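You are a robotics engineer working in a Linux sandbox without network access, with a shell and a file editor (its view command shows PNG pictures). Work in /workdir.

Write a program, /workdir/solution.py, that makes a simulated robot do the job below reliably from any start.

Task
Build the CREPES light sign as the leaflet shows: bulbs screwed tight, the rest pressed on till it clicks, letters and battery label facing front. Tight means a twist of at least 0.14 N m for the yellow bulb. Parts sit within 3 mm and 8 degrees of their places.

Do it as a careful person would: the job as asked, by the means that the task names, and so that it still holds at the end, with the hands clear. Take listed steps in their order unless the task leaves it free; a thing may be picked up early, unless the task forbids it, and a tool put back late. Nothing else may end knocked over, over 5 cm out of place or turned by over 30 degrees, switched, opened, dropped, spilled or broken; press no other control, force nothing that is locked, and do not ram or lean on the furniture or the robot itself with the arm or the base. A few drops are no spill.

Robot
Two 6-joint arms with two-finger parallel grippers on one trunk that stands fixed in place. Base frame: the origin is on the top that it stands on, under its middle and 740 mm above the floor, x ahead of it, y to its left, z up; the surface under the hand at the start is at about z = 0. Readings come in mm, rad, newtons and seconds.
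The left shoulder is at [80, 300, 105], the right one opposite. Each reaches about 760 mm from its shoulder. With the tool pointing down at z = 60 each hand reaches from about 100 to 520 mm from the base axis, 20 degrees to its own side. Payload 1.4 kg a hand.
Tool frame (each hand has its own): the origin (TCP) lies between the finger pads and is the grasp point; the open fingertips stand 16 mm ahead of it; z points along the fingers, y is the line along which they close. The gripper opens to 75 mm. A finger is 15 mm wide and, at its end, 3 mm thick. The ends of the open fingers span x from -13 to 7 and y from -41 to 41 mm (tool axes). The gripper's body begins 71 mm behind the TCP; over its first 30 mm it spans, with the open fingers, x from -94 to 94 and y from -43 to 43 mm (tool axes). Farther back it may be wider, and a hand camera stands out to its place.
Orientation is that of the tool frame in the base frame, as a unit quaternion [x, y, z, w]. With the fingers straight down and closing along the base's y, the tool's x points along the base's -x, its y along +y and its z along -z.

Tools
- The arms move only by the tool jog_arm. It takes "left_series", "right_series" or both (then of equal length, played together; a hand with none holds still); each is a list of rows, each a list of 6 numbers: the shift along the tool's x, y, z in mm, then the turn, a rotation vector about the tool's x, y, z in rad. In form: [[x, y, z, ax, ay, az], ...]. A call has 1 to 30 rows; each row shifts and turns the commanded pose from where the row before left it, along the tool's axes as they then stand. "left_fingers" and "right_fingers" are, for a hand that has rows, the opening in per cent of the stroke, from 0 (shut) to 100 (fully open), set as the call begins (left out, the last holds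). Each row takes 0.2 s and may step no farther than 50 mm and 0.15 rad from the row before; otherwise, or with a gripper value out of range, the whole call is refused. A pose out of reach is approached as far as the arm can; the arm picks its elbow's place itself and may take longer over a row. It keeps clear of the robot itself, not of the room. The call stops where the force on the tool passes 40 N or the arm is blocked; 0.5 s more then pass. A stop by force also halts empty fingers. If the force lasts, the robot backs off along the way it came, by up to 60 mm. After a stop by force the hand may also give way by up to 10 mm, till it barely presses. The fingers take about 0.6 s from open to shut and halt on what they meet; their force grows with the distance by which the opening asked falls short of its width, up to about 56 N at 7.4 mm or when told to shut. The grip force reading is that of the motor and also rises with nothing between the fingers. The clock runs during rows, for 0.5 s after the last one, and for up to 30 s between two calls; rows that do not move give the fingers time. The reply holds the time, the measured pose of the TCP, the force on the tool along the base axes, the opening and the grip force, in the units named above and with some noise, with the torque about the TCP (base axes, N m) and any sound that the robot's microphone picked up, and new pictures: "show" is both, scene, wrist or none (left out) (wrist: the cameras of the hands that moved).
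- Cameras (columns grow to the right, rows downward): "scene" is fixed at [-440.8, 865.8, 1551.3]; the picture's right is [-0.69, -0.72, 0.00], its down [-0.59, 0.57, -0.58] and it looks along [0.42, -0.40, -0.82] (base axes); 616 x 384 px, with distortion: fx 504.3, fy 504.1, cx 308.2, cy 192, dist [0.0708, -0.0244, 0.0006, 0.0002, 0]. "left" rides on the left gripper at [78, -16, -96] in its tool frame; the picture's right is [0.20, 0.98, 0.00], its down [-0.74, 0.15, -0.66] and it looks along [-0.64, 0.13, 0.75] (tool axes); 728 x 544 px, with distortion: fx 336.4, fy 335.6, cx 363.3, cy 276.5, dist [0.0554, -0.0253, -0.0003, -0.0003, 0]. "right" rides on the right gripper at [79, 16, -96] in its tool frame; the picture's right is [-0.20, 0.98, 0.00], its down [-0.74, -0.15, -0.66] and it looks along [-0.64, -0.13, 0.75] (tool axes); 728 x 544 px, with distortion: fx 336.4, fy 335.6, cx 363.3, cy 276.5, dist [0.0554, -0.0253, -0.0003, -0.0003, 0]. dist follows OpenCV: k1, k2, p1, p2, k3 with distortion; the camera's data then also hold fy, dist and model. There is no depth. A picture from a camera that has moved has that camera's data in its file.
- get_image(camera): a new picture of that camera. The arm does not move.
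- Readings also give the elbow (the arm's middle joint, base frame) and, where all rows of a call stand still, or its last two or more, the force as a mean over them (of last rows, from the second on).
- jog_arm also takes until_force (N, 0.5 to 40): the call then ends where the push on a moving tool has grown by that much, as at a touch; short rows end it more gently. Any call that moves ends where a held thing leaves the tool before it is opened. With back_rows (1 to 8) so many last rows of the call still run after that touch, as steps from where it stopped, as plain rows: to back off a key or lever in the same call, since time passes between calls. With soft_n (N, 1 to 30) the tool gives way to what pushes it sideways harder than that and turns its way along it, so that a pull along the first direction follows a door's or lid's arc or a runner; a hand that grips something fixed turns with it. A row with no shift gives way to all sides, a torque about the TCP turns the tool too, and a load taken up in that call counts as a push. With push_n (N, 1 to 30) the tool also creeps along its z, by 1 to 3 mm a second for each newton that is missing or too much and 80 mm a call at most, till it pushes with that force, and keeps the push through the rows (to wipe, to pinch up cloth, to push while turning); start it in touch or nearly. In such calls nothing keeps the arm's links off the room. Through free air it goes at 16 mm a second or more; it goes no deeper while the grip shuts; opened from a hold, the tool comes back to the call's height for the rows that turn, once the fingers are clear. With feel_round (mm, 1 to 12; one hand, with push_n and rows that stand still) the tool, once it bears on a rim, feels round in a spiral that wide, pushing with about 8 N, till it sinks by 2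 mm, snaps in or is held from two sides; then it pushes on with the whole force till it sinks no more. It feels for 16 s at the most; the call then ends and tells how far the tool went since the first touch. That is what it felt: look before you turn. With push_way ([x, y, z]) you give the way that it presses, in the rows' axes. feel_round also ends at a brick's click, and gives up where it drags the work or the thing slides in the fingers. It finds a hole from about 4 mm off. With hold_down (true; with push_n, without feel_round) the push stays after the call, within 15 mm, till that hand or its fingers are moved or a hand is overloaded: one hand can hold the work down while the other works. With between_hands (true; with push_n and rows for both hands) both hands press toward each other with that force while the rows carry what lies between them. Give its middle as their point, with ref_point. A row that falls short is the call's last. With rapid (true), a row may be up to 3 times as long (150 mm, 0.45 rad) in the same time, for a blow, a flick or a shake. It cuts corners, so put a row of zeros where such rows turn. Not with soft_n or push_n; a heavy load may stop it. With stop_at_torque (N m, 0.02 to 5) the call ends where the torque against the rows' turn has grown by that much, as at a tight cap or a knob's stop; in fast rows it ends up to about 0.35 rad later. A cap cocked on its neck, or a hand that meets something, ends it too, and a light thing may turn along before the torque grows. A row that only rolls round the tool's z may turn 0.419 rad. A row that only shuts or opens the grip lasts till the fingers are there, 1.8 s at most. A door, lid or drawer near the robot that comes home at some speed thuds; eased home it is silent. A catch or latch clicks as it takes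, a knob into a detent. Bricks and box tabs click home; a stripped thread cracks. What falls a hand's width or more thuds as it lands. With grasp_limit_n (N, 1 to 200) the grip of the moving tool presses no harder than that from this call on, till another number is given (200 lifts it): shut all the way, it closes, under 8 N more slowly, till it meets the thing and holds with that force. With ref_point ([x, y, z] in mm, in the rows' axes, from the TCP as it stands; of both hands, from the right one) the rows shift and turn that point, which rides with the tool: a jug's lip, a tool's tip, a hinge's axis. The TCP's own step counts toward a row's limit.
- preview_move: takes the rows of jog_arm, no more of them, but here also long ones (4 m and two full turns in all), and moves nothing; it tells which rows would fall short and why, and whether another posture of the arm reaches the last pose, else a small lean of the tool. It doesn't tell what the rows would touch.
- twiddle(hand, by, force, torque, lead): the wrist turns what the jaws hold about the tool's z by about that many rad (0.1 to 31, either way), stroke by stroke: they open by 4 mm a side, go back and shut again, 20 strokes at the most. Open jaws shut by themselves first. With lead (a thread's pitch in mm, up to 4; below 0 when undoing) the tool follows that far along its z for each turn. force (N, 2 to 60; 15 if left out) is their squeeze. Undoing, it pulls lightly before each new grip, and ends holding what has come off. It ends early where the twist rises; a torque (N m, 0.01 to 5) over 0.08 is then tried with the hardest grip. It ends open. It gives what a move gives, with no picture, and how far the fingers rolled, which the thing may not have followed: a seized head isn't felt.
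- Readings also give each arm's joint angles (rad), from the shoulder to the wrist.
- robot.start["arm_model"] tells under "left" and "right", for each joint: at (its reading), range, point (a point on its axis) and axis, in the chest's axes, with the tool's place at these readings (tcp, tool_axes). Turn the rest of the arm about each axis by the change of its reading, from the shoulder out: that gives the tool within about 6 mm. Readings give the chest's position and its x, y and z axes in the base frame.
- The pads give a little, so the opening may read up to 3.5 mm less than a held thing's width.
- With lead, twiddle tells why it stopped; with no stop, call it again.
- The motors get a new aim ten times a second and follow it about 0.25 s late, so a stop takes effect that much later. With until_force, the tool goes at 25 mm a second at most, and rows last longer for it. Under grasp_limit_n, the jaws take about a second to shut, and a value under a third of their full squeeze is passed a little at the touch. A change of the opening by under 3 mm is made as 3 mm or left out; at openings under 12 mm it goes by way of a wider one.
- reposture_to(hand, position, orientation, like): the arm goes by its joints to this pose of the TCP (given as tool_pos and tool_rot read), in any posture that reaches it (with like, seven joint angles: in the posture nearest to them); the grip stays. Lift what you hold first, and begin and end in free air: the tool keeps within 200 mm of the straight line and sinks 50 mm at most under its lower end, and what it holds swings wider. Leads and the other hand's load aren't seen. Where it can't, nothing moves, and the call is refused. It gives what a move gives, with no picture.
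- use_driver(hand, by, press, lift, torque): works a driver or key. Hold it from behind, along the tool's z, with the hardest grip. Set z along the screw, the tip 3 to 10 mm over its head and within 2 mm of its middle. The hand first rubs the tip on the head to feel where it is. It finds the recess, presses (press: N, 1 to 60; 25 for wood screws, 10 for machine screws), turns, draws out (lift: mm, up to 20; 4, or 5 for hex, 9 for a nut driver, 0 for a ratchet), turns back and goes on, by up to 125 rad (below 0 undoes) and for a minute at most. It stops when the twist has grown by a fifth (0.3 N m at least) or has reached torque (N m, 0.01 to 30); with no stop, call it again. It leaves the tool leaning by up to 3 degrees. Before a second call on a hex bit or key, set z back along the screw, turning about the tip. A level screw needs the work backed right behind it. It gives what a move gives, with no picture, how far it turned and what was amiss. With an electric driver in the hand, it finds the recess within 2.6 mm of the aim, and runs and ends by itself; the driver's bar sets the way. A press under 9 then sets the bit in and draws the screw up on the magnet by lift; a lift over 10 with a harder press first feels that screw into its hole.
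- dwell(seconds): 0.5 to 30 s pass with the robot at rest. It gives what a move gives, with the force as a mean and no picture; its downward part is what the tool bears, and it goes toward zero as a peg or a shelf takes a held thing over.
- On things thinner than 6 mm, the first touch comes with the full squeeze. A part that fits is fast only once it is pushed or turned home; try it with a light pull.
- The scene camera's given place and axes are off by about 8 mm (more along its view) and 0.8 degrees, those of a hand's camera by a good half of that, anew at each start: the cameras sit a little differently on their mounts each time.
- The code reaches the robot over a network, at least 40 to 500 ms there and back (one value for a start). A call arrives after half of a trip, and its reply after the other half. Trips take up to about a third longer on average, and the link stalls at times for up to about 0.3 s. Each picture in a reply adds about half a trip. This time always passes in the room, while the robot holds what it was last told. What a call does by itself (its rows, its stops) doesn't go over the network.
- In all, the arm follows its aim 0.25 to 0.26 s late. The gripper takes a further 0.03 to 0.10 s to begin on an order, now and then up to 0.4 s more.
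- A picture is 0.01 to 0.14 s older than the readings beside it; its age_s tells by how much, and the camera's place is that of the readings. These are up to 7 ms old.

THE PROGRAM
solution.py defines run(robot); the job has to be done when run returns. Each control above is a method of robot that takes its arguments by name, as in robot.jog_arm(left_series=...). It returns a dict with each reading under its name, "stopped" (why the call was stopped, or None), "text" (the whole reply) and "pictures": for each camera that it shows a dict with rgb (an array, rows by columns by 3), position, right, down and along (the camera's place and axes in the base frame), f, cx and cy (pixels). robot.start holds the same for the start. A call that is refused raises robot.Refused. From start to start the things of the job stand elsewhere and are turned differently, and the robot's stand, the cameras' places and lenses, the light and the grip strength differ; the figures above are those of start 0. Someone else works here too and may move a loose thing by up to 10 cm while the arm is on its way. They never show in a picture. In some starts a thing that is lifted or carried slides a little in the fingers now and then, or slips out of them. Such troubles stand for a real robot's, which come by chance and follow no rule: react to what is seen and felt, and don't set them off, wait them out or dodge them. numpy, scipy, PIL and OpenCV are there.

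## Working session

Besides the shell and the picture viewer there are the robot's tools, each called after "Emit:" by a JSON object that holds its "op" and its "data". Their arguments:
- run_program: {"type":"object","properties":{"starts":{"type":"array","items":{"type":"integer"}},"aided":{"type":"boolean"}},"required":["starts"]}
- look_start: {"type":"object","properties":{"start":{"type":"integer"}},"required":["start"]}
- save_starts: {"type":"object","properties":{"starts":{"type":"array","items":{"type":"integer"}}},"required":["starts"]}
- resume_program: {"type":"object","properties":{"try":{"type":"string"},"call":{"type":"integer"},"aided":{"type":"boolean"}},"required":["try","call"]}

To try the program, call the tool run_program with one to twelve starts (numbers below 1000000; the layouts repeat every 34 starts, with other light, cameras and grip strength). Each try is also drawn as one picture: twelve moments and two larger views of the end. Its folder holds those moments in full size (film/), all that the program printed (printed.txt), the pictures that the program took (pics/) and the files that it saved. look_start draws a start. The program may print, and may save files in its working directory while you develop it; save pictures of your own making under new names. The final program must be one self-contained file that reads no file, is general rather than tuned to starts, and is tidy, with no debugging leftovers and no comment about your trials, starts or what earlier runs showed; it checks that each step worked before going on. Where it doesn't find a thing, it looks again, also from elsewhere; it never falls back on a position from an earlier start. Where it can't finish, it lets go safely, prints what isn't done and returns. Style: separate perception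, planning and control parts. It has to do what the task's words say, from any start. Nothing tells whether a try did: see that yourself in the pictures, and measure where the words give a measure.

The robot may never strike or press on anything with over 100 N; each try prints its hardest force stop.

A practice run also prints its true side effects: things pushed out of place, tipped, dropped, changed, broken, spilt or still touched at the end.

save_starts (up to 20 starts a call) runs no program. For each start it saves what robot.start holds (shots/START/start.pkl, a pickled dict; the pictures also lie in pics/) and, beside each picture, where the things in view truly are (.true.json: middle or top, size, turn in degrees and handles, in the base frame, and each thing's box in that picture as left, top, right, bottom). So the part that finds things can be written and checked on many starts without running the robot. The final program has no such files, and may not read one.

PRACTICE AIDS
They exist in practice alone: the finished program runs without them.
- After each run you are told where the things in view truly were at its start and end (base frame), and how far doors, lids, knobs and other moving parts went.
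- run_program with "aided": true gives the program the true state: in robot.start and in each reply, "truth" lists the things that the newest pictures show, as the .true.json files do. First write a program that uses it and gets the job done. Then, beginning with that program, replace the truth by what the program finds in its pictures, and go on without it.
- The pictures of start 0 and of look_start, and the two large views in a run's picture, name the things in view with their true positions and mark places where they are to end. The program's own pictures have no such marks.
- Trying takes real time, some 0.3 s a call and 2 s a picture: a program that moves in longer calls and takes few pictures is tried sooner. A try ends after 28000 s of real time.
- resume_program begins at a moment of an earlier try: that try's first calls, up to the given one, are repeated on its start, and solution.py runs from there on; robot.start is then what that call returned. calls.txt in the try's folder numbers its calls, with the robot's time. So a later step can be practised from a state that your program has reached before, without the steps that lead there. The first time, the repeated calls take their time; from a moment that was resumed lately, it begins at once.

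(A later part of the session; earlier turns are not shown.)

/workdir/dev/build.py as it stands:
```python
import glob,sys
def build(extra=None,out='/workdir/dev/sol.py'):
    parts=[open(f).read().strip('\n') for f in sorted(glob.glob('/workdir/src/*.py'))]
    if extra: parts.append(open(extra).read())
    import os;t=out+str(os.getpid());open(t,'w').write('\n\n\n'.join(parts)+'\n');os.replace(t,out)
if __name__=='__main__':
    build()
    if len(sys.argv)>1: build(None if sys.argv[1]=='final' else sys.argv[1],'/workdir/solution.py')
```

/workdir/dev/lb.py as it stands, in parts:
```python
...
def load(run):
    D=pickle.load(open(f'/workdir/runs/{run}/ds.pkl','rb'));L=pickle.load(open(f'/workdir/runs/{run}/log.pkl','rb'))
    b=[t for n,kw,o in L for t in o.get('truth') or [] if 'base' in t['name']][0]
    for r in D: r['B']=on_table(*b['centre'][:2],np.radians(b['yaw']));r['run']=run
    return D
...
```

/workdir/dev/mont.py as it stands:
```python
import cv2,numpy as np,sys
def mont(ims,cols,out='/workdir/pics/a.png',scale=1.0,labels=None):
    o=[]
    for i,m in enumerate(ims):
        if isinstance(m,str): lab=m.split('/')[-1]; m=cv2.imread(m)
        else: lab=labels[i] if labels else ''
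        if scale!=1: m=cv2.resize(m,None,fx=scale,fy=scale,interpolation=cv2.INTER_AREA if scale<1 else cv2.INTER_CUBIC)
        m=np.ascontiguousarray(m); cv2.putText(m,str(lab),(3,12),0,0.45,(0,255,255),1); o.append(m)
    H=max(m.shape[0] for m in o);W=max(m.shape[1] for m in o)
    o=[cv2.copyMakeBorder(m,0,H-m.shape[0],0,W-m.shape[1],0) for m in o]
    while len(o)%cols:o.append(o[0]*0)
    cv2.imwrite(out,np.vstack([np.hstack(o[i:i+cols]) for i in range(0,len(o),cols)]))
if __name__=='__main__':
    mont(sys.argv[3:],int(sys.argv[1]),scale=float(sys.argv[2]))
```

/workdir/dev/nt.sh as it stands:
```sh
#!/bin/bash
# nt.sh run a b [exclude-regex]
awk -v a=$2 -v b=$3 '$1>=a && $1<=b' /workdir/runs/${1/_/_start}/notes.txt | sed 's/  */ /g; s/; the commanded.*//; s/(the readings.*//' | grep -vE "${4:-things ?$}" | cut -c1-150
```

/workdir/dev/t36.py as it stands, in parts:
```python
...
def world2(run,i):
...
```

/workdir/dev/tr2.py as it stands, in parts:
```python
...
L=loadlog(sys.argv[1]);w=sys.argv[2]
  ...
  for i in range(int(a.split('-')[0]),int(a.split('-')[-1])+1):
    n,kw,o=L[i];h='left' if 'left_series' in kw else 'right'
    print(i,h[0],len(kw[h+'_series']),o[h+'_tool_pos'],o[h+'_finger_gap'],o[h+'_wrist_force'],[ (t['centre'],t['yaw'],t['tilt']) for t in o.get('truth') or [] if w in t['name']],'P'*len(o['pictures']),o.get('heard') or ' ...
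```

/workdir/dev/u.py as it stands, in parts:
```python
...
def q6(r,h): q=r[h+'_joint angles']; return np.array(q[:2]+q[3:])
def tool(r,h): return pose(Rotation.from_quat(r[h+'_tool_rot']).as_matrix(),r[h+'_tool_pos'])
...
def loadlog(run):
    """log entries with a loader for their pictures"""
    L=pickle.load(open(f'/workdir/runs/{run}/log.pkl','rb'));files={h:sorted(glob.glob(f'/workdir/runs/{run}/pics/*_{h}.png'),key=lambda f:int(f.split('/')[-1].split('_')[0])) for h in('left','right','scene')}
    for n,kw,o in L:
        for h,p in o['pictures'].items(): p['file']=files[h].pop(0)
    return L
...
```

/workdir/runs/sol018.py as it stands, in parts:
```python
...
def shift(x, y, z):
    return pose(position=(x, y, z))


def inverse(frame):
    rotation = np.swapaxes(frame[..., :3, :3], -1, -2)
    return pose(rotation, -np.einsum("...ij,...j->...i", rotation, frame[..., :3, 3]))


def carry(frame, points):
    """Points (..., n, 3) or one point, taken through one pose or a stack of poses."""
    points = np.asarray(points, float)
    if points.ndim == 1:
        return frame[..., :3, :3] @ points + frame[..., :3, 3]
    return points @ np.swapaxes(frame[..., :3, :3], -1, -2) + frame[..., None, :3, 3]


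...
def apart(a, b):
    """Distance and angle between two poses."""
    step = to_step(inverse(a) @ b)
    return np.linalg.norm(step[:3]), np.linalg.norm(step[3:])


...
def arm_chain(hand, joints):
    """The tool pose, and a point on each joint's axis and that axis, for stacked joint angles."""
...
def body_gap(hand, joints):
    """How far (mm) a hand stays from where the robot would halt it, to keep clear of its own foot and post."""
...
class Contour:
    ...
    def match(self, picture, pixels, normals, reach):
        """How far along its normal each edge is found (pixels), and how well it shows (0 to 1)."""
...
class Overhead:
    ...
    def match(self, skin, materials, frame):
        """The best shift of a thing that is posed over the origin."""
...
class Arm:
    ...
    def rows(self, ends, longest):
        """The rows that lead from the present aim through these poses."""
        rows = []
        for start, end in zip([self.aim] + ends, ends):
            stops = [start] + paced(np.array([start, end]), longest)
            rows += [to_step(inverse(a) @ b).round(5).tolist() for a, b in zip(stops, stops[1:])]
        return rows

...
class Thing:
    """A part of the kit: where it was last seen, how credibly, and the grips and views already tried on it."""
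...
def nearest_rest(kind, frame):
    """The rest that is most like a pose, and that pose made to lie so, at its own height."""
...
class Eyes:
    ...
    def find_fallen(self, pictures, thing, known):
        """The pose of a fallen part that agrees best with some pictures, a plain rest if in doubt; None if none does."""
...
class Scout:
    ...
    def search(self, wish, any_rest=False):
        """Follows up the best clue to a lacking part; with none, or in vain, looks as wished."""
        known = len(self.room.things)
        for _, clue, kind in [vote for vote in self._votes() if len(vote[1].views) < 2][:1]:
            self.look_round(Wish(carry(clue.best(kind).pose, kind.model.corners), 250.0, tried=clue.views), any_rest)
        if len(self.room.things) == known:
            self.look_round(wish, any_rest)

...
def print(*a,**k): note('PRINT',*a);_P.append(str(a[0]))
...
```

```bash
cd /workdir; cat src/70*.py
```

```text
# ----------------------------------------------------------------------------------------------
# Control: the arms
# ----------------------------------------------------------------------------------------------

MOST_ROWS = 30
SWIFT, FAST, STEADY, SLOW = (90.0, 0.28), (46.0, 0.14), (22.0, 0.07), (8.0, 0.03)
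# How far a joint's aim runs ahead before it follows (rad), and how hard it then presses (N m per rad).
SLACK, STIFFNESS = np.radians([0.1, 0.4, 0.4, 0.3, 0.4, 0.2]), np.array([330.0, 330.0, 330.0, 13.0, 13.0, 13.0])


class Setback(Exception):
    """A step did not go as planned; the caller looks again and plans anew."""


def paced(poses, pace, gentle_ends=False):
    """Row ends along a stack of poses (the first left out), at most a pace (mm, rad) apart."""
    steps = to_step(inverse(poses[:-1]) @ poses[1:])
    lengths = np.maximum(np.linalg.norm(steps[:, :3], axis=1) / pace[0], np.linalg.norm(steps[:, 3:], axis=1) / pace[1])
    marks = np.concatenate([[0.0], np.cumsum(lengths + 1e-9)])
    sizes = np.ones(int(np.ceil(marks[-1])))
    if gentle_ends:
        sizes = np.concatenate([[0.4], sizes, [0.4]])
    ends = []
    for mark in np.cumsum(sizes) / sizes.sum() * marks[-1]:
        k = min(np.searchsorted(marks, mark), len(poses) - 1) - 1
        ends.append(blend(poses[k], poses[k + 1], (mark - marks[k]) / (marks[k + 1] - marks[k])))
    return ends


class Arm:
    """One arm: its readings, its true pose, and moves given as true poses."""

    def __init__(self, rig, hand):
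        self.rig, self.hand, self.calibration = rig, hand, rig.calibration
        self.shape = HandShape(hand)
        self.aim = self.reading
        self.mount, self.mount_support = None, 0.0

    def value(self, name):
        return self.rig.reply[f"{self.hand}_{name}"]

    @property
    def reading(self):
        return pose(Rotation.from_quat(self.value("tool_rot")).as_matrix(), self.value("tool_pos"))

    @property
    def joints(self):
        return arm_joints(self.hand, self.reading)

    @property
    def tool(self):
        return self.calibration.true_tool(self.hand, self.joints)

    @property
    def gap(self):
        return self.value("finger_gap")

    def joints_for(self, tool):
        return self.calibration.read_joints(self.hand, tool)

    def as_read(self, tool):
        return arm_pose(self.hand, self.joints_for(tool))

    def bearing(self, tool, point, force):
        """What to add to the joints' aim so that the tool, held up at a pose, exerts a force at a point."""
        _, points, axes = arm_chain(self.hand, self.joints_for(tool))
        return 1e-3 * np.sum(np.cross(point - points, force) * axes, -1) / STIFFNESS

    def astray(self, end):
        """Whether the tool is farther from a row end than the joints' slack explains."""
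        distance, angle = apart(self.reading, end)
        return distance > 9.0 or angle > 0.06

    @property
    def strained(self):
        """Whether the force on the tool is more than the joints' friction explains."""
        return norm(self.value("wrist_force")) > 12.0

    def line(self, start, end, pace):
        """Row ends for a straight move between true poses."""
        return paced(np.array([self.as_read(start), self.as_read(end)]), pace)

    def way(self, joints, pace=FAST):
        """Row ends for a route given in joint angles."""
        return paced(arm_pose(self.hand, joints), pace, gentle_ends=True)

    def rows(self, ends, longest):
        """The rows that lead from the present aim through these poses."""
        rows = []
        for start, end in zip([self.aim] + ends, ends):
            stops = [start] + paced(np.array([start, end]), longest)
            rows += [to_step(inverse(a) @ b).round(5).tolist() for a, b in zip(stops, stops[1:])]
        return rows

    def jog(self, ends, gap=None, look=False, **options):
        """Runs through row ends (as read), kept within the joints' ranges; returns why it was stopped, or None."""
        ends = list(arm_pose(self.hand, np.clip(arm_joints(self.hand, np.array(ends)), *JOINT_RANGE)))
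        rows = self.rows(ends, (147.0, 0.44) if options.get("rapid") else (49.0, 0.148))
        if gap is not None:
            options[f"{self.hand}_fingers"] = float(np.clip(100 * gap / STROKE, 0, 100))
        for chunk in np.array_split(np.arange(len(rows)), -(-len(rows) // MOST_ROWS)):
            if look and chunk[-1] == len(rows) - 1:
                options["show"] = "wrist"
            reply = self.rig.call("jog_arm", **{f"{self.hand}_series": [rows[k] for k in chunk]}, **options)
            halted = reply["stopped"] or next((key for key in reply if "out of reach" in key), None)
            if halted:
                self.aim = self.reading
                return reply["stopped"] or (halted if self.astray(ends[-1]) else None)
        self.aim = ends[-1]
        return None

    def resume(self):
        """Takes the aim back to where the tool is, after it has not got to a row end."""
        if self.strained:
            self.jog([self.reading])
        self.aim = self.reading

    def grip(self, gap, **options):
        return self.jog([self.aim], gap, **options)

    def correct(self, tool, pace=SLOW, look=False):
        """Moves the aim by as much as the tool is off a true pose."""
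        ends = paced(np.array([self.aim, self.aim @ inverse(self.reading) @ self.as_read(tool)]), pace)
        return self.jog(ends + ends[-1:] * look, look=look)


class Descent:
    """Comes down to tool poses the same way each time, so that the joints' slack repeats and can be allowed for."""

    def __init__(self, arm, tool):
        back = arm.joints_for(shift(0, 0, 7.0) @ tool) - arm.joints_for(tool)
        self.arm, self.back = arm, np.copysign(np.maximum(np.abs(back), 2.4 * SLACK), back)
        self.lag, self.hovers = -np.copysign(SLACK, back), 0

    def aim_for(self, tool, extra=0.0):
        return arm_pose(self.arm.hand, self.arm.joints_for(tool) + self.lag + extra)

    def hover(self, tool, look=True):
        """Goes to a pose in free air and notes how far the joints stay behind; returns what stopped it, or None."""
        over, end = self.aim_for(tool, self.back), self.aim_for(tool)
        ends = paced(np.array([self.arm.aim, over]), (12.0, 0.04)) + [over] + paced(np.array([over, end]), (4.0, 0.03))
        stopped = self.arm.jog(ends + [end], look=look)
        if not stopped and self.arm.astray(end):
            self.arm.resume()
            return "something is in the way"
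        self.hovers += 1
        self.lag += (arm_joints(self.arm.hand, self.arm.aim) - self.arm.joints - self.lag) * (0.8 if self.hovers == 1 else 0.55)
        return stopped

    def sink(self, tool):
        return self.arm.jog(paced(np.array([self.arm.aim, self.aim_for(tool)]), (4.0, 0.03)))

    def bear(self, tool, point, force):
        """Aims so that the tool, held up at a pose, presses straight down at a point with that force."""
        start, end = self.arm.aim, self.aim_for(tool, self.arm.bearing(tool, point, -force * UP))
        return self.arm.jog([blend(start, end, share) for share in (0.3, 0.6, 0.8, 1.0, 1.0)])


class Rig:
    """The robot: its two arms, its last reply and what is known of its errors."""

    def __init__(self, robot):
        self.robot, self.reply, self.heard = robot, robot.start, ""
        self.calibration = Calibration()
        self.arms = {hand: Arm(self, hand) for hand in HANDS}

    def call(self, name, **arguments):
        try:
            self.reply = getattr(self.robot, name)(**arguments)
        except self.robot.Refused as refusal:
            raise Setback(f"a move was refused: {refusal}") from None
        self.heard += str(self.reply.get("heard") or "")
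        return self.reply

    @property
    def clicked(self):
        return "snap" in self.heard or "click" in self.heard

    def links(self, seeing):
        """Sets of points whose hulls hold the robot's post and arms, but for one arm's wrist and hand."""
        cube = np.array(list(product((-1.0, 1.0), repeat=3)))
        chains = [(np.array([[0.0, 0.0, 20.0], [-220.0, 0.0, 600.0]]), 32.0)]
        for hand, arm in self.arms.items():
            tool, points, _ = arm_chain(hand, self.calibration.true_joints(hand, arm.joints))
            chain = np.vstack([points[0] * [1, 1, 0.3], points[1:5], carry(tool, [-40.0, 0.0, -30.0])])
            chains.append((chain[:4] if arm is seeing else chain, 42.0))
        for chain, radius in chains:
            for start, end in zip(chain, chain[1:]):
                yield (np.linspace(start, end, 8)[:, None] + radius * cube).reshape(-1, 3)

    def shot(self, hand, wait=False):
        """A hand's picture: that of the last reply if it has one, else (or after a wait) a new one."""
        if wait or hand not in (self.reply.get("pictures") or {}):
            self.arms[hand].jog([self.arms[hand].aim] * (6 if wait else 1), look=True)
        return self.reply["pictures"][hand]
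```

```bash
cd /workdir; cat dev/tr2.py | head -30; cat > dev/tr3.py <<'E'
from u import *
for a in sys.argv[1:]:
    r,c=a.split(':');run=r.replace('_','_start');L=pickle.load(open(f'/workdir/runs/{run}/log.pkl','rb'));lo,hi=(map(int,c.split('-')) if '-' in c else (int(c),int(c)));print(a)
    for i in range(lo,hi+1):
        n,kw,o=L[i];h='left' if 'left_series' in kw else 'right';rows=np.array(kw.get(h+'_series',[[0]*6]))
        T=tool(o,h);print(' ',i,h[0],len(rows),'sum',rows.sum(0)[:3].round(1),{k:v for k,v in kw.items() if 'series' not in k},'pos',T[:3,3].round(1),'lean %.0f'%(57.3*np.arccos(-T[2,2])),'F',o[h+'_wrist_force'],'gap',o[h+'_finger_gap'],(o['stopped'] or '')[:30])
E
cd dev; python3 tr3.py 018_108:229-231 018_114:268-270 018_117:212-214 018_120:272-274 018_110:282-285 018_108:363-366; grep -h "sight battery" ../runs/01[68]_*/notes.txt | sed 's/.*\[//; s/\]//' | awk '{printf "%s ",$2} END{print ""}'
```

```text
from u import *
L=loadlog(sys.argv[1]);w=sys.argv[2]
for a in sys.argv[3:]:
  for i in range(int(a.split('-')[0]),int(a.split('-')[-1])+1):
    n,kw,o=L[i];h='left' if 'left_series' in kw else 'right'
    print(i,h[0],len(kw[h+'_series']),o[h+'_tool_pos'],o[h+'_finger_gap'],o[h+'_wrist_force'],[ (t['centre'],t['yaw'],t['tilt']) for t in o.get('truth') or [] if w in t['name']],'P'*len(o['pictures']),o.get('heard') or '')
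018_108:229-231
  229 l 6 sum [0. 0. 0.] {'show': 'wrist'} pos [239.3 101.5  50.8] lean 34 F [0.2, 0.8, 0.6] gap 54.1 
  230 l 5 sum [ 1.5 -2.3 46.4] {'until_force': 16.0} pos [223.6  81.6  15.4] lean 34 F [0.2, 0.9, 1.2] gap 54.1 stopped in row 5 (left hand): 
  231 l 1 sum [0. 0. 0.] {'left_fingers': 72.0} pos [223.6  81.8  15.5] lean 34 F [3.4, 2.1, 3.4] gap 54.1 
018_114:268-270
  268 r 6 sum [0. 0. 0.] {'show': 'wrist'} pos [ 328.  -265.6   64.4] lean 27 F [-0.1, 0.5, 1.0] gap 61.9 
  269 r 6 sum [-2.6 -8.  47.4] {'until_force': 16.0} pos [ 308.7 -265.1   21.6] lean 27 F [-0.9, -0.1, 3.3] gap 61.9 stopped in row 6 (right hand):
  270 r 1 sum [0. 0. 0.] {'right_fingers': 82.66666666666667} pos [ 308.8 -264.7   21.7] lean 27 F [-1.2, -1.3, 1.2] gap 62.0 
018_117:212-214
  212 r 17 sum [ -85.3 -162.9   57.7] {'right_fingers': 82.66666666666667, 'show': 'wrist'} pos [ 331.4 -283.7   52. ] lean 33 F [-0.5, 0.3, 0.1] gap 61.9 
  213 r 6 sum [ 3.5 -6.2 48.8] {'until_force': 16.0} pos [ 336.1 -311.1   15.9] lean 34 F [0.1, 0.5, -1.2] gap 61.9 stopped in row 6 (right hand):
  214 r 1 sum [0. 0. 0.] {'right_fingers': 82.66666666666667} pos [ 336.  -311.    15.9] lean 34 F [-0.3, -0.1, 0.6] gap 61.9 
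018_120:272-274
  272 r 6 sum [0. 0. 0.] {'show': 'wrist'} pos [ 259.9 -258.7   54.3] lean 33 F [0.2, -0.8, 0.0] gap 53.6 
  273 r 7 sum [ 5.3 -8.1 53.8] {'until_force': 16.0} pos [ 269.  -291.4   16.2] lean 33 F [0.8, 0.5, 1.4] gap 53.5 stopped in row 7 (right hand):
  274 r 1 sum [0. 0. 0.] {'right_fingers': 72.0} pos [ 269.2 -291.6   16.2] lean 33 F [0.3, 0.0, 0.1] gap 53.6 
018_110:282-285
  282 l 14 sum [-217.6 -127.    52.3] {'left_fingers': 80.0, 'show': 'wrist'} pos [470.5 379.4  54.2] lean 40 F [-0.4, 0.0, 0.2] gap 59.7 
  283 l 5 sum [-1.2  1.8 43.1] {'until_force': 16.0} pos [488.5 357.4  29. ] lean 42 F [-2.7, 3.3, 13.9] gap 59.4 
  284 l 1 sum [0. 0. 0.] {'left_fingers': 80.0} pos [488.7 356.9  29.3] lean 42 F [-2.0, 3.7, 12.4] gap 59.4 
  285 l 2 sum [  6.7   0.4 -47.1] {} pos [469.8 376.   57.6] lean 42 F [1.0, 0.5, -0.5] gap 59.7 
018_108:363-366
  363 l 28 sum [ -5.6  17.4 -28.3] {'left_fingers': 90.66666666666667, 'show': 'wrist'} pos [275.6 307.8  53. ] lean 41 F [0.7, 0.3, 0.4] gap 67.6 
  364 l 5 sum [ 0.6  1.4 39.4] {'until_force': 16.0} pos [278.8 335.8  32. ] lean 42 F [-5.6, 4.0, 10.8] gap 67.0 
  365 l 1 sum [0. 0. 0.] {'left_fingers': 90.66666666666667} pos [279.2 335.9  32. ] lean 42 F [-6.1, 4.1, 10.7] gap 67.0 
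  366 l 2 sum [  6.8   3.4 -47.1] {} pos [281.7 310.6  62.5] lean 43 F [-0.9, 0.1, -0.8] gap 67.6 
-1.2 -1.3 -4.6 6.1 2.1 0.3 2.1 0.7 6.4 3.2 -3.8 -1.7 0.4 2.4 -0.6 4.2 2.1 1.3 -5.5 -6.9 -1.3 -1.1 0.6 -0.8 10.2 -7.1 -3.4 8.2 0.7 6.4 -7.4 -6.3 -0.1 1.4 -4.2 5.8 -3.1 -5. 7.1 1.4 -1. -1.3 0.3 -2.2 -1. 4.3 0.8 2.8 6.1 -7.8 1.7 10.4 -1.3 3.9 -6.3 0. 6.3 -3.5 -4.6 4.5 -3.9 3.5 7.5 -2.4 -2.2 0.2 4.6 -2.7 5.5 -1.1 10.4 -6.9 -1.7 -1.4 -1.3 -2.3 -2.9 -3.1 -1.9 -3. -2.9 5.3 -5.5 2.9 2.1 -1.9 -3.2 -3.2 2. 4.1 -6.1 -1.2 2.6 -5. -4.8 -5.6 -6.2 -2.5 6.2 1.7 1.7 2.9 -1.9 -0.1 3.9 -0.4 1.1 0.9 -0.2 -2.2 7.3 7.4 -0.1 -0.1 -4.1 -4. -3. 11.7 11.7 -2.6 2.5 1. 2.9 3. 3.4 -1.8 0.4 -1.7 -0.2 -0.8 -5.1 -3.3 -3.2 1. -0.8 -1.9 2.3 -1.8 -4.4 -4.4 -0.1 4.4 -1.5 -1.6 2.9 1.5 1.8 
```

```bash
cd /workdir; grep -H "leant\|pressed on\|struck\|rammed" runs/01[3-8]_*/notes.txt | sed 's/runs\///; s/_start/_/; s/\/notes.txt//' | cut -c1-150 | awk -F: '{split($2,a," "); if($1!=l || a[1]>p+3) print; l=$1; p=a[1]}' | head -40; echo; grep -h REPLY runs/018_*/notes.txt | sed 's/.*REPLY //; s/[0-9.-]\+/N/g' | cut -c1-110 | sort | uniq -c | sort -rn | head -20
```

```text
018_108:364 1354s   REPLY the left forearm leant on something, up to 21 N

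     94 heard: snap
     57 stopped in row N (left hand): the torque grew by the amount asked; the commanded pose is now the measured one
     42 stopped in row N (right hand): the torque grew by the amount asked; the commanded pose is now the measured one
      6 stopped in row N (left hand): the held thing left the tool; the commanded pose is now the measured one
      3 the left forearm leant on something, up to N N
      3 stopped in row N (right hand): the force on the tool changed by as much as was asked; the commanded pose now l
      3 left hand out of reach, approached as far as the arm can: row N (row N: the arm would meet the robot's body; s
      2 stopped in row N (right hand): the held thing left the tool; the commanded pose is now the measured one
      2 heard: thud | stopped in row N (right hand): the held thing left the tool; the commanded pose is now the measu
      1 stopped in row N (left hand): the force on the tool changed by as much as was asked; the commanded pose now li
      1 left hand out of reach, approached as far as the arm can: row N (row N: joint N at its end (N is at the should
```

```bash
cd /workdir; cat src/60*.py; sed -n '/^def arm_chain/,/^def arm_pose/p' src/10*.py; grep -n "ARM_\|JOINT_RANGE =" src/10*.py | head
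```

```text
# ----------------------------------------------------------------------------------------------
# Planning: free space and the ways through it
# ----------------------------------------------------------------------------------------------

MAP_CELL, MAP_CORNER, MAP_SHAPE = 2.5, np.array([-200.0, -800.0]), (480, 640)
LEAST_ROOM, LEAST_CLEARANCE, BACK_OFF = 0.03, 2.5, 42.0


def map_cells(points):
    cells = ((points[..., :2] - MAP_CORNER) / MAP_CELL).astype(np.int32)
    return cells[..., 0].clip(0, MAP_SHAPE[0] - 1), cells[..., 1].clip(0, MAP_SHAPE[1] - 1)


def stamp_column(heights, x, y, radius, top):
    mark = np.zeros(MAP_SHAPE, np.uint8)
    row, col = map_cells(np.array([x, y]))
    cv2.circle(mark, (int(col), int(row)), int(radius / MAP_CELL), 1, -1)
    np.maximum(heights, mark * np.int16(top), out=heights)


def stamp_points(heights, points):
    np.maximum.at(heights, map_cells(points), points[:, 2].astype(np.int16) + 1)


class Terrain:
    """The heights of all that stands on the table, widened in steps to tell how clear a point is."""

    STEPS = np.array([0, 1, 2, 3, 5, 7, 10])

    def __init__(self, heights):
        self.heights = np.stack([cv2.dilate(heights, disc(step)) for step in self.STEPS], -1)
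        self.heights[self.heights == 0] = -100

    def clearances(self, points, margins=0.0):
        """How clear (mm, up to 25) each point is; the table top counts three times as far."""
        over = points[..., 2:].astype(np.float32) - self.heights[map_cells(points)]
        beside = np.minimum(over, (self.STEPS * MAP_CELL).astype(np.float32)).max(-1)
        return np.minimum(beside - margins, 3 * (points[..., 2] - margins))

    def clearance(self, points):
        return self.clearances(points).min(-1)


class Reach:
    """What one arm can do in a given terrain; joints are readings, poses are true, and limits hold for both."""

    def __init__(self, shape, calibration, terrain):
        self.hand, self.shape, self.calibration, self.terrain = shape.hand, shape, calibration, terrain
        error = calibration.error(self.hand, calibration.USUAL_POSTURE)
        self.low, self.high = JOINT_LOW - np.minimum(error, 0.0), JOINT_HIGH - np.maximum(error, 0.0)

    def joints(self, tools):
        return self.calibration.read_joints(self.hand, tools)

    def room(self, tools):
        """How far (rad) the arm stays from its joints' limits, or as much from the robot's body."""
        joints = self.joints(tools)
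        return np.minimum(joint_room(joints, self.low, self.high), LEAST_ROOM + body_gap(self.hand, joints) / 300.0)

    def clearances(self, tools, gaps, load=None):
        """Of each point of the hand, of the arm, and of what the hand holds (load, in the tool frame)."""
        parts = [self.terrain.clearances(carry(tools, self.shape.opened(gaps)), self.shape.margins),
                 self.terrain.clearances(self.shape.arm(arm_joints(self.hand, tools)))]
        if load is not None:
            points = carry(tools, load)
            parts.append(np.minimum(self.terrain.clearances(points), points[..., 2] - 3.0))
        return np.concatenate(parts, -1)

    def clearance(self, tools, gaps, load=None):
        return self.clearances(tools, gaps, load).min(-1)

    def eased(self, tool):
        """The pose, leant outward about the TCP as far as the wrist and the elbow need it."""
        for _ in range(12):
            joints = self.joints(tool)
            excess = max(joints[3] - self.high[3] + 0.02, 0.15 * (self.low[2] - joints[2]))
            if excess <= 0:
                break
            axis = arm_chain(self.hand, joints)[2][3]
            tool = pose(Rotation.from_rotvec(-axis * (0.5 * excess + 0.004)).as_matrix() @ tool[:3, :3], tool[:3, 3])
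        return tool

    def lifting_room(self, tools, lift):
        """The room at poses and that much higher; none where the fingers would not point down."""
        room = np.full(tools.shape[:-2], -1.0)
        likely = (tools[..., 2, 2] < -0.25) & (norm(tools[..., :2, 3] - ARM_FOOT[:2] * [1, SIDE[self.hand]], axis=-1) < 770)
        likely[likely] = joint_room(arm_joints(self.hand, tools[likely])) > -0.15
        lifted = tools[likely]
        lifted[:, 2, 3] += np.broadcast_to(lift, likely.shape)[likely]
        room[likely] = np.minimum(self.room(tools[likely]), self.room(lifted))
        return room

    def entry_clearance(self, tools, gaps):
        """The clearance of the hand as it comes to poses along its own axis."""
        clear = np.min([self.clearance(tools @ shift(0, 0, -back), gaps) for back in (0, 20, BACK_OFF)], 0)
        behind = self.joints(tools @ shift(0, 0, -BACK_OFF))
        within = ((behind > self.low) & (behind < self.high))[..., [0, 4, 5]].all(-1)
        return np.where(within & (body_gap(self.hand, behind) > 0), clear, -1.0)

    def raised(self, joints, rise, draw_in=0.0):
        tool = arm_pose(self.hand, joints)
        inward = unit((ARM_FOOT * [1, SIDE[self.hand], 1] - tool[:3, 3]) * [1, 1, 0])
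        moved = arm_joints(self.hand, shift(*(rise * UP + draw_in * inward)) @ tool)
        moved[[0, 4, 5]] = joints[[0, 4, 5]]
        moved[1:4] += max(self.low[2] + 0.1 - moved[2], 0.0) * np.array([-0.5, 1.0, -0.5])
        return np.clip(moved, self.low + 0.02, self.high - 0.02)

    def ways(self, start, end):
        """The corners of ways from start to end that are worth trying, the plainest first."""
        yield [start, end]
        heights = [arm_pose(self.hand, joints)[2, 3] for joints in (start, end)]
        for draw_in, rise in product((0.0, 90.0), (0.0, 35.0, 70.0, 110.0, 160.0, 230.0)):
            yield [start, *(self.raised(joints, max(heights) + rise - height, draw_in)
                            for joints, height in zip((start, end), heights)), end]
        random = np.random.default_rng(0)
        for _ in range(150):
            first, last = (self.raised(joints, random.uniform(10, 160), random.uniform(-40, 80)) for joints in (start, end))
            middle = first + (last - first) * random.uniform(0, 1, 6).round(1)
            yield [start, first, self.raised(middle, random.uniform(0, 160), random.uniform(-40, 160)), last, end]

    def leeway(self, path, gap, load):
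        """By how much a path is clearer than is wanted, and than is needed; near its ends less is asked."""
        tools = self.calibration.true_tool(self.hand, path)
        clear = np.c_[self.clearances(tools, gap, load), body_gap(self.hand, path)]
        gone = np.concatenate([[0.0], np.cumsum(norm(np.diff(tools[:, :3, 3], axis=0), axis=1))])
        wanted, needed = np.full(len(path), 15.0), np.full(len(path), LEAST_CLEARANCE)
        for ahead, away in ((slice(None), gone), (slice(None, None, -1), gone[-1] - gone[::-1])):
            rows = clear[ahead]
            rows -= np.minimum(rows[0], 0.0) * (np.logical_and.accumulate(rows < LEAST_CLEARANCE) & (away < 120.0)[:, None])
        for end, away in ((clear[0].min(), gone), (clear[-1].min(), gone[-1] - gone)):
            wanted, needed = np.minimum(wanted, end - 2.0 + 0.12 * away), np.minimum(needed, end - 2.0 + 0.03 * away)
        return np.min(clear.min(1) - wanted), np.min(clear.min(1) - needed)

    def route(self, start, end, gap, load=None):
        """Joint angles, closely spaced, along a free way from start to end; None if none is found."""
        best, best_spare = None, -np.inf
        for count, corners in enumerate(self.ways(start, end)):
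            path = np.vstack([start] + [np.linspace(a, b, 2 + int(np.abs(b - a).max() / 0.025))[1:]
                                        for a, b in zip(corners, corners[1:])])
            spare, least = self.leeway(path, gap, load)
            if spare > best_spare and least >= 0:
                best, best_spare = path, spare
            if best_spare >= -0.15 * max(count - 12, 0):
                break
        return best
def arm_chain(hand, joints):
    """The tool pose, and a point on each joint's axis and that axis, for stacked joint angles."""
    side = SIDE[hand]
    q = np.moveaxis(np.asarray(joints, float), -1, 0)
    yaw = turn(2, -side * q[0])
    foot = np.broadcast_to(ARM_FOOT * [1, side, 1], yaw.shape[:-1])
    shoulder = foot + SHOULDER_OFFSET * yaw[..., 0]
    elbow = shoulder + UPPER_ARM * (yaw @ turn(1, q[1]))[..., 2]
    knuckle = elbow + FOREARM * (yaw @ turn(1, q[1] + q[2] - FOREARM_BEND))[..., 2]
    pitched = yaw @ turn(1, q[1] + q[2] + q[3])
    wrist = knuckle + WRIST_LINK * pitched[..., 2]
    tool = pitched @ turn(0, -side * (q[4] - np.pi / 2)) @ turn(2, -side * q[5])
    points = np.stack([foot, shoulder, elbow, knuckle, wrist, wrist], -2)
    axes = np.stack([-side * yaw[..., 2], yaw[..., 1], yaw[..., 1], yaw[..., 1],
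                     -side * pitched[..., 0], -side * tool[..., 2]], -2)
    return pose(tool, wrist + tool @ WRIST_TO_TCP), points, axes


def arm_pose(hand, joints):
10:ARM_FOOT = np.array([60.0, 300.0, 105.0])
11:SHOULDER_OFFSET, UPPER_ARM, FOREARM, FOREARM_BEND, WRIST_LINK = 20.0, 264.0, 252.2, 0.2402, 74.0
14:JOINT_RANGE = np.array([[-2.58, -1.535, 0.28, -1.535, 0.04, -2.058], [3.01, 2.058, 3.05, 1.535, 3.1, 2.058]])
111:    foot = np.broadcast_to(ARM_FOOT * [1, side, 1], yaw.shape[:-1])
114:    knuckle = elbow + FOREARM * (yaw @ turn(1, q[1] + q[2] - FOREARM_BEND))[..., 2]
132:    wrist = tool[..., :3, 3] - rotation @ WRIST_TO_TCP - ARM_FOOT * [1, side, 1]
143:    elbow = bend + FOREARM_BEND
149:    return np.linalg.norm(points[..., None, :2] - ARM_FOOT[:2] * [[1, 1], [1, -1]], axis=-1).min(-1)
155:    offset = carry(tool, [-25.0, 0.0, -75.0]) - ARM_FOOT * [1, SIDE[hand], 0]
```

```bash
cd /workdir/dev; cat > t39.py <<'E'
from u import *
L=pickle.load(open('/workdir/runs/018_start108/log.pkl','rb'))
for i in (363,364,366,368,369):
    o=L[i][2];q=q6(o,'left');T,P,A=arm_chain('left',q);print(i,q,'gap',body_gap('left',q),P[2:5].round().tolist(),T[:3,3].round(),T[:3,0],o['left_torque'])
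print(L[364][2]['text'])
E
python3 t39.py; sed -n '/^def body_gap/,$p' ../src/10*.py; ls ../runs/018_start108/film; cat sh2.py | head -20
```

```text
363 [ 0.55  0.23  2.19  1.14  2.16 -0.83] gap 50.42376977496559 [[128.0, 258.0, 362.0], [304.0, 150.0, 218.0], [278.0, 166.0, 150.0]] [275. 308.  53.] [-0.06  0.76  0.65] [-0.01, -0.02, 0.03]
364 [ 0.46  0.23  2.31  0.96  2.23 -0.93] gap 45.46833108542205 [[131.0, 264.0, 362.0], [300.0, 180.0, 194.0], [277.0, 192.0, 125.0]] [278. 336.  32.] [-0.06  0.74  0.67] [-0.78, -0.55, -0.37]
366 [ 0.55  0.22  2.18  1.16  2.21 -0.84] gap 54.2851681115296 [[125.0, 260.0, 363.0], [304.0, 150.0, 223.0], [278.0, 165.0, 155.0]] [282. 310.  63.] [-0.06  0.73  0.68] [0.01, -0.02, 0.01]
368 [ 0.41  0.17  2.33  0.92  2.13 -1.03] gap 45.619552317885336 [[119.0, 274.0, 365.0], [298.0, 195.0, 206.0], [280.0, 203.0, 135.0]] [278. 335.  24.] [-0.05  0.82  0.57] [-0.03, 0.0, 0.05]
369 [ 0.42  0.17  2.33  0.92  2.14 -1.02] gap 43.06787948035574 [[120.0, 273.0, 365.0], [297.0, 195.0, 203.0], [278.0, 204.0, 132.0]] [275. 337.  23.] [-0.05  0.81  0.59] [0.01, 0.03, 0.0]
time: 1354.3
left_tool_pos: [278.8, 335.8, 32.0]
left_tool_rot: [0.643, 0.675, 0.271, -0.238]
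left_wrist_force: [-5.6, 4.0, 10.8]
left_torque: [-0.78, -0.55, -0.37]
left_finger_gap: 67.0
left_finger_force: 0.0
left_joint angles: [0.464, 0.229, 0.0, 2.309, 0.963, 2.231, -0.934]
left_elbow: [131.2, 264.0, 362.0]
right_tool_pos: [284.8, -379.0, 381.6]
right_tool_rot: [0.623, 0.668, 0.101, 0.394]
right_wrist_force: [0.3, 0.0, 0.2]
right_torque: [0.01, -0.03, 0.01]
right_finger_gap: 75.0
right_finger_force: 0.1
right_joint angles: [-0.49, -0.353, 0.0, 1.199, 1.457, 1.58, 1.009]
right_elbow: [-3.0, -266.0, 352.8]
left joints allow a turn about the tool's z of: [1.047, -3.316]
the left forearm leant on something, up to 21 N
chest position: [0.2, 0.0, 105.1]
chest axes: [[1.0, 0.0, 0.0003], [0.0, 1.0, 0.0002], [-0.0003, -0.0002, 1.0]]
def body_gap(hand, joints):
    """How far (mm) a hand stays from where the robot would halt it, to keep clear of its own foot and post."""
    tool, points, _ = arm_chain(hand, joints)
    offset = carry(tool, [-25.0, 0.0, -75.0]) - ARM_FOOT * [1, SIDE[hand], 0]
    foot = np.hypot(norm(offset[..., :2], axis=-1), np.maximum(offset[..., 2] - 80.0, 0.0))
    post = np.minimum(norm(points[..., 3:5, :2], axis=-1).min(-1), norm(tool[..., :2, 3], axis=-1))
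    return np.minimum(foot - 175.0, post - 105.0)


def joint_room(joints, low=JOINT_LOW, high=JOINT_HIGH):
    """How far (rad) stacked joint angles stay from their limits."""
    return np.minimum(joints - low, high - joints).min(-1)
00_0s.png
01_45s.png
02_138s.png
03_199s.png
04_283s.png
05_396s.png
06_613s.png
07_848s.png
08_1079s.png
09_1268s.png
10_1566s.png
11_1825s.png
"""sh2.py cols scale run:call ..."""
from u import *
ims=[];C={}
for a in sys.argv[3:]:
    run,i=a.split(':');run=run.replace('_','_start') if 'start' not in run else run
    if run not in C: C[run]={k:p['file'] for k,(n,kw,o) in enumerate(loadlog(run)) for h,p in o['pictures'].items()}
    ims.append(np.uint8(255*(cv2.imread(C[run][int(i)])[:440]/255.)**.8))
mont(ims,int(sys.argv[1]),scale=float(sys.argv[2]),labels=sys.argv[3:])
```

```bash
cd /workdir; dev/nt.sh 018_108 352 368 "head pan\|DRAG\|ASIDE" | cut -c1-190 | uniq | head -30; cd dev; python3 sh2.py 3 0.55 018_108:296 018_108:298 018_108:355 018_108:363 018_108:367 018_108:503
```

```text
352 1294s sight P 0.94 199 [ 0.2 0.1 0.3 0. -0.1 -0.2]
354 1300s sight P 0.94 199 [-0.6 0. -3.7 -0.1 0.1 -0.2]
354 1300s dragged to [495. 148. 13.]
354 1300s FAILED letter 1 (C)
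354 1300s PLAN letter 2 (R) [299. 440. 13.] l/90>[280. 403. 16.]l l/55>[240. 60. 0.]u r/7>[270. -59. 62.]u cpu 13.3
355 1319s sight R 0.66 190 [ 1. 0.4 0.8 -0.3 -0.3 0.1]
357 1324s took 49.60 [ 0.4 0. -0. 0. -0.2 -0. ] F [-0.6, 0.1, -0.7]
359 1334s held [-1. 0.2 0. 1. 0.4 0.1] gap 49.60 11 0.70/222 0.69/219
362 1339s put
362 1339s PLAN letter 2 (R) [280. 359. 13.] l/55>[240. 60. 0.]u r/7>[270. -59. 62.]u cpu 6.0
363 1352s sight R 0.81 193 [ 3.7 2.9 1.4 0.4 -0.5 -0.6]
364 1354s REPLY the left forearm leant on something, up to 21 N
365 1355s REPLY the left forearm leant on something, up to 21 N
366 1357s REPLY the left forearm leant on something, up to 21 N
366 1357s PRINT letter 2 (R): the R was not gripped
366 1357s PLAN letter 2 (R) [283. 357. 13.] l/60>[240. 60. 0.]u r/7>[270. -59. 62.]u cpu 7.2
367 1365s sight R 0.80 185 [-1. 2. -1.3 0.1 0.4 -0.5]
```

View /workdir/pics/a.png

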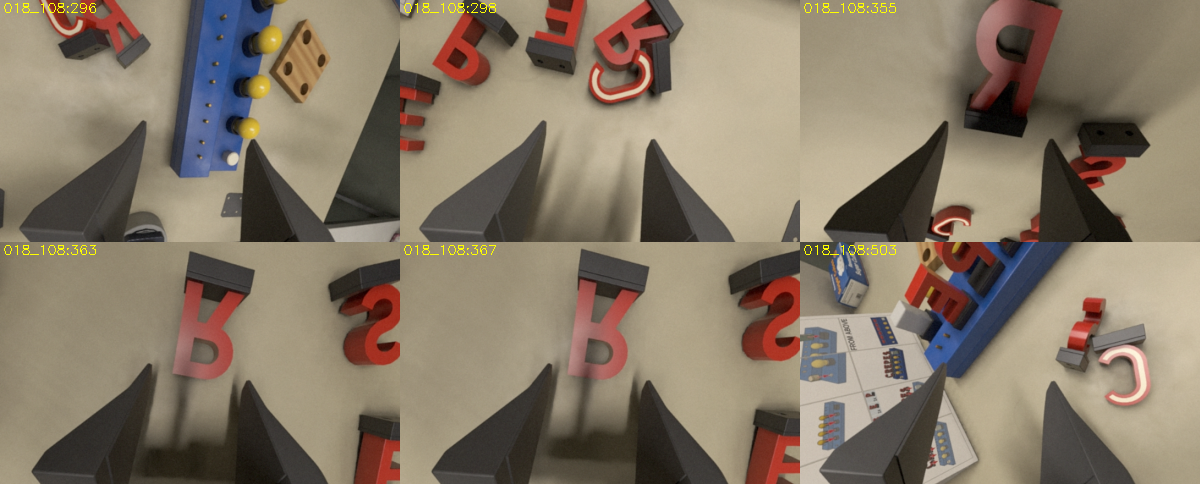

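```bash
cd /workdir/dev; cat > t40.py <<'E'
from t36 import *
import os
def allcases():
    for f in sorted(glob.glob('/workdir/runs/01[78]_*/notes.txt')):
        T=open(f).read().split('\n')
        for n,l in enumerate(T):
            m=re.match(r'(\d+) .*FALLEN (\w+) \[(.*?)\] tilt (\d+) low (\S+)( ASKEW)?',l)
            if not m: continue
            nxt=next((x for x in T[n+1:n+6] if 'PLAN' in x),'')
            if nxt and '>' not in nxt and np.abs(np.array(re.search(r'\[(.*?)\]',nxt)[1].split(),float)-np.array(m[3].split(),float)).max()<3:
                yield f.split('/')[-2],int(m[1]),m[2],np.array(m[3].split(),float),l
if __name__=='__main__':
  for n,(run,i,name,was,l) in enumerate(allcases()):
    if n%2!=int(sys.argv[1]): continue
    L,rig,eyes,room,pic,idx=world2(run,i);kind=eyes.kinds[name]
    fr=eyes.find_fallen([pic(j) for j in idx],Thing(kind,shift(was[0],was[1],0)@kind.rests[0]),room.things)
    if fr is None: print(run,i,'None');continue
    pickle.dump((run,i,name,fr),open(f'cases/{run}_{i}.pkl','wb'))
    print(run,i,name,was,'->',carry(fr,kind.model.middle).round(),'in base',carry(inverse(rig.calibration.base)@fr,kind.model.middle).round(),'tilt %.0f off %.0f low %.0f top %.0f'%(57.3*np.arccos(fr[2,2].clip(-1,1)),57.3*apart(nearest_rest(kind,fr)[1],fr)[1],carry(fr,kind.shell)[:,2].min(),carry(fr,kind.shell)[:,2].max()),flush=True)
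E
mkdir -p cases; (python3 t40.py 0 > /tmp/a0 2>&1 &) ; sleep 3; timeout 560 python3 t40.py 1 > /tmp/a1 2>&1; sleep 10; cat /tmp/a0 /tmp/a1 | sort
```

```text
017_start69 340 C [337. 273.  13.] -> [337. 273.  13.] in base [-325. -108.   13.] tilt 94 off 0 low 2 top 31
017_start71 487 P [ 291. -121.   55.] -> [ 291. -121.   55.] in base [ 77. -41.  55.] tilt 92 off 2 low 33 top 82
017_start71 503 E [ 217. -128.   43.] -> [ 217. -128.   43.] in base [138. -81.  43.] tilt 58 off 32 low 3 top 82
017_start73 296 C [546. 176.  13.] -> [546. 176.  13.] in base [-187.  172.   13.] tilt 94 off 0 low 2 top 31
017_start73 350 R [336. 301.  25.] -> [336. 301.  25.] in base [-322.  -31.   25.] tilt 90 off 0 low 0 top 48
017_start73 489 P [ 388. -173.   70.] -> [ 388. -173.   70.] in base [154.  -4.  70.] tilt 111 off 31 low 37 top 108
017_start75 249 battery [183.  26.  61.] -> [183.  26.  61.] in base [143. -34.  61.] tilt 86 off 34 low 39 top 87
017_start75 465 S [  82. -177.   25.] -> [  82. -177.   25.] in base [267. 156.  25.] tilt 90 off 0 low 0 top 46
017_start77 539 E [108.  74.  78.] -> [108.  74.  78.] in base [197.  26.  78.] tilt 98 off 10 low 61 top 100
017_start77 564 S [  48. -154.   13.] -> [  48. -154.   13.] in base [261. 254.  13.] tilt 94 off 0 low 2 top 31
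017_start77 577 S [  54. -144.   15.] -> [  54. -144.   13.] in base [255. 243.  13.] tilt 94 off 0 low 2 top 31
017_start79 252 None
017_start81 340 battery [199. -48.   9.] -> [199. -48.  15.] in base [  41. -210.   15.] tilt 90 off 0 low 1 top 28
017_start81 420 C [369.  69.  57.] -> [369.  69.  58.] in base [-80. -42.  58.] tilt 92 off 2 low 34 top 78
017_start85 244 battery [260. 144.   6.] -> [261. 144.  15.] in base [  27. -295.   15.] tilt 90 off 0 low 1 top 28
017_start85 322 C [388. -58.  37.] -> [388. -58.  37.] in base [-72. -78.  37.] tilt 139 off 49 low -2 top 85
017_start85 540 S [ 81. -15.  14.] -> [ 81. -15.  13.] in base [ 226. -162.   13.] tilt 94 off 0 low 1 top 28
017_start87 262 battery [192. -24.  51.] -> [192. -24.  51.] in base [51. -4. 51.] tilt 94 off 32 low 29 top 77
017_start87 287 C [135.  88.  53.] -> [135.  88.  53.] in base [-63. -56.  53.] tilt 92 off 2 low 30 top 74
017_start87 407 S [ 334. -117.   21.] -> [ 334. -117.   21.] in base [150. 134.  21.] tilt 96 off 6 low -2 top 50
017_start89 245 battery [343.  44.  49.] -> [343.  44.  49.] in base [-26.  -2.  49.] tilt 90 off 0 low 30 top 69
017_start89 315 R [110. 112.  44.] -> [110. 112.  44.] in base [217.   1.  44.] tilt 64 off 26 low 7 top 80
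017_start89 394 P [407.  55.  65.] -> [407.  55.  64.] in base [-83. -33.  64.] tilt 111 off 24 low 30 top 100
017_start91 326 R [216. 114.  27.] -> [216. 114.  27.] in base [-41. 201.  27.] tilt 93 off 44 low 4 top 53
018_start108 298 C [345. 140.  22.] -> [345. 140.  22.] in base [ -2. 238.  22.] tilt 98 off 31 low 3 top 50
018_start108 503 S [350.  98.  25.] -> [350.  98.  25.] in base [ -1. 197.  25.] tilt 90 off 0 low 1 top 46
```

```bash
cd /workdir; cat src/66*.py; grep -n "^FINGER\|^STROKE" -A3 src/30*.py | head -20
```

```text
# ----------------------------------------------------------------------------------------------
# Planning: turning a bulb, and drawing a far part nearer
# ----------------------------------------------------------------------------------------------

SWEEP_STEP = np.radians(5.0)


def sinking(tools, sunk, deepest):
    """The poses of a stroke as they follow the thread down from that deep."""
    depths = sunk + np.arange(len(tools)) * SWEEP_STEP * THREAD_PITCH / (2 * np.pi)
    return pose(position=-np.outer(np.minimum(depths, deepest), UP)) @ tools


def longest_stroke(reach, axis, tool, gap):
    """The poses of the longest clockwise turn that a tool pose can make about a frame's z, from wherever."""
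    tools = axis @ pose(turn(2, -SWEEP_STEP * np.arange(144))) @ inverse(axis) @ tool
    free = (reach.room(tools) > 0.05) & (reach.joints(tools)[:, 2] > 0.6)
    free[free] = reach.clearance(tools[free], gap) > 2.0
    labels, count = ndimage.label(free)
    return tools[labels == 1 + np.argmax(np.bincount(labels)[1:])][:46] if count else tools[:0]


def best_stroke(reaches, bulb, gap, tried):
    """The hand and the tool poses that turn a standing bulb with the fewest strokes and the least lean."""
    options = []
    for hand, lean in product(HANDS, np.radians(np.arange(-48, 49, 4))):
        tool = bulb @ pose(turn(1, np.pi + lean), GLOBE_CENTRE * UP) @ shift(0, 0, -2)
        tools = longest_stroke(reaches[hand], bulb, tool, gap)
        options.append((len(tools) * 0.75 ** tried.count(hand) - 20 * abs(lean), hand, tools))
    return max(options, key=lambda option: option[0])[1:]


@dataclass
class Drag:
    """A tool pose with the shut fingertips on top of a part, and the pull along the table."""
    hand: str
    tool: np.ndarray
    pull: np.ndarray


def pressing_place(kind, frame, way):
    """A flat place on top of a part, so far behind its middle that it does not tip when it is drawn along a way."""
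    heights = np.zeros(MAP_SHAPE, np.int16)
    stamp_points(heights, carry(frame, kind.skin))
    low, high = cv2.erode(heights, disc(2)), cv2.dilate(heights, disc(2))
    cells = np.argwhere((low > 0.5 * heights.max()) & (high - low <= 6))
    places = np.c_[MAP_CORNER + MAP_CELL * (cells + 0.5), heights[tuple(cells.T)] - 1.0]
    wanted = carry(frame, kind.model.middle) - 0.45 * heights.max() * way
    return places[norm(places - wanted, axis=1).argmin()]


def pressing_tools(hand, place):
    """Tool poses in which the shut fingertips touch a place from above, and how awkward each is."""
    outward = place - ARM_FOOT * [1, SIDE[hand], 1]
    aside, tilt, roll = np.mgrid[-0.9:0.91:0.45, -0.9:1.31:0.1, -2:3].reshape(3, -1)
    rotations = turn(2, np.arctan2(outward[1], outward[0]) + aside) @ turn(1, np.pi - tilt) @ turn(2, roll * np.pi / 4)
    front, back = FINGER[0][1:3], FINGER[1][2]
    tips = carry(pose(rotations), [(x, y, FINGER[0][0]) for x in front for y in (-2.8, 2.8)])
    weights = np.exp(-tips[..., 2:] + tips[..., 2:].min(1, keepdims=True))
    lowest = np.sum(tips * weights, 1) / weights.sum(1)
    steep = carry(pose(rotations), [back, 0.0, FINGER[1][0]])[:, 2] > lowest[:, 2] + 8.0
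    return pose(rotations, place - lowest)[steep], (np.abs(tilt) + 0.15 * np.abs(aside) + 0.02 * np.abs(roll))[steep]


def drag_along(reaches, kind, frame, pull):
    """The handiest way to draw a part along the table by a pull, or None."""
    place, options = pressing_place(kind, frame, unit(pull)), []
    for hand, reach in reaches.items():
        tools, costs = pressing_tools(hand, place)
        ends = np.stack([tools, shift(*pull) @ tools])
        roomy = reach.lifting_room(ends, 12.0).min(0) > 0.04
        tools, costs = tools[roomy], costs[roomy]
        if len(tools):
            along = pose(position=np.outer(np.linspace(0, 1, 2 + int(norm(pull) / 25)), pull))[:, None] @ tools
            clear = np.minimum(reach.clearance(along, 0.0).min(0), reach.entry_clearance(tools, 0.0))
            costs = np.where((clear > 3.0) & (reach.room(along).min(0) > 0.04), costs + 0.005 * np.maximum(14 - clear, 0) ** 2, np.inf)
            options.append((costs.min(), Drag(hand, tools[costs.argmin()], pull)))
    cost, drag = min(options, key=lambda option: option[0], default=(np.inf, None))
    return drag if np.isfinite(cost) else None


class DragPlanner:
    """Where a lying part can slide to, and which of these places it had best be drawn to."""

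    SPAN, STEP = 45, 10.0

    def __init__(self, kind, frame, terrain, reaches, random):
        self.kind, self.frame, self.terrain, self.reaches = kind, frame, terrain, reaches
        self.outline = carry(frame, kind.shell) * [1, 1, 0] + 9 * UP
        self.lanes = [np.outer(np.arange(0, 381, 20), turn(2, angle)[:, 0])
                      for angle in (random.uniform() + np.arange(24)) * np.pi / 12]
        self.lanes = [pulls[np.logical_and.accumulate(self._free(pulls))] for pulls in self.lanes]
        self.pulls = np.concatenate([pulls[2:] for pulls in self.lanes])

    def _free(self, pulls):
        present = self.terrain.clearances(self.outline)
        return np.all(self.terrain.clearances(self.outline + pulls[..., None, :]) >= np.minimum(present, np.clip(present.min(), 2.0, 8.0)), -1)

    def _grips(self, pull):
        return min(good_grips(self.reaches, self.kind, shift(*pull) @ self.frame), 6)

    def to_grips(self):
        """The pulls after which the part can be taken well, the best first."""
        options = []
        for pulls in self.lanes:
            grips = [self._grips(pull) for pull in pulls]
            options += [(norm(pulls[k]) / 250.0 - 0.1 * sum(grips[k - 1:k + 1]), pulls[k])
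                        for k in range(2, len(pulls)) if min(grips[k - 1:k + 1])]
        return [pull for _, pull in sorted(options, key=lambda option: option[0])]

    def toward_grips(self):
        """The pulls that shorten the way, round what lies between, to a place where it can be taken well."""
        grid = self.STEP * np.moveaxis(np.mgrid[-self.SPAN:self.SPAN + 1, -self.SPAN:self.SPAN + 1, :1][..., 0], 0, -1)
        free = np.array([self._free(row) for row in grid])
        labels = ndimage.label(free, np.ones((3, 3)))[0]
        steps = np.full(free.shape, np.inf)
        for cell in 3 * np.argwhere((labels == labels[self.SPAN, self.SPAN])[::3, ::3]):
            steps[tuple(cell)] = 0.0 if self._grips(grid[tuple(cell)]) > 2 else np.inf
        for _ in range(2 * self.SPAN):
            steps = np.minimum(steps, ndimage.minimum_filter(np.where(free, steps, np.inf), 3) + 1)
        left = steps[tuple(self.SPAN + np.round(self.pulls[:, :2] / self.STEP).astype(int).T)]
        return [self.pulls[k] for k in np.argsort(left) if left[k] < steps[self.SPAN, self.SPAN] - 3]

    def anywhere(self):
        """All pulls; first the long ones that end in the open, near the middle and at a handy distance from an arm."""
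        ends = carry(self.frame, self.kind.model.middle) + self.pulls
        merit = 8.0 * self.terrain.clearance(self.outline + self.pulls[:, None]) + 0.5 * np.minimum(norm(self.pulls, axis=1), 160.0)
        return self.pulls[np.argsort(np.abs(foot_distance(ends) - 340.0) + 0.5 * np.abs(ends[:, 1]) - merit)]
103:FINGER = [(16.2, 6.7, -5.5, 0.0, 2.8, 2.8), (-12.2, 8.3, -26.6, 0.0, 6.6, 2.5), (-54.6, 9.4, -65.8, 3.0, 23.2, 8.0)]
104:FINGER_ROOT = (-66.0, 10.0, -100.0, 0.0, 23.0, 12.0)
105:STROKE = 75.0
106-
107-
108-def finger_rings(sections, side):
```

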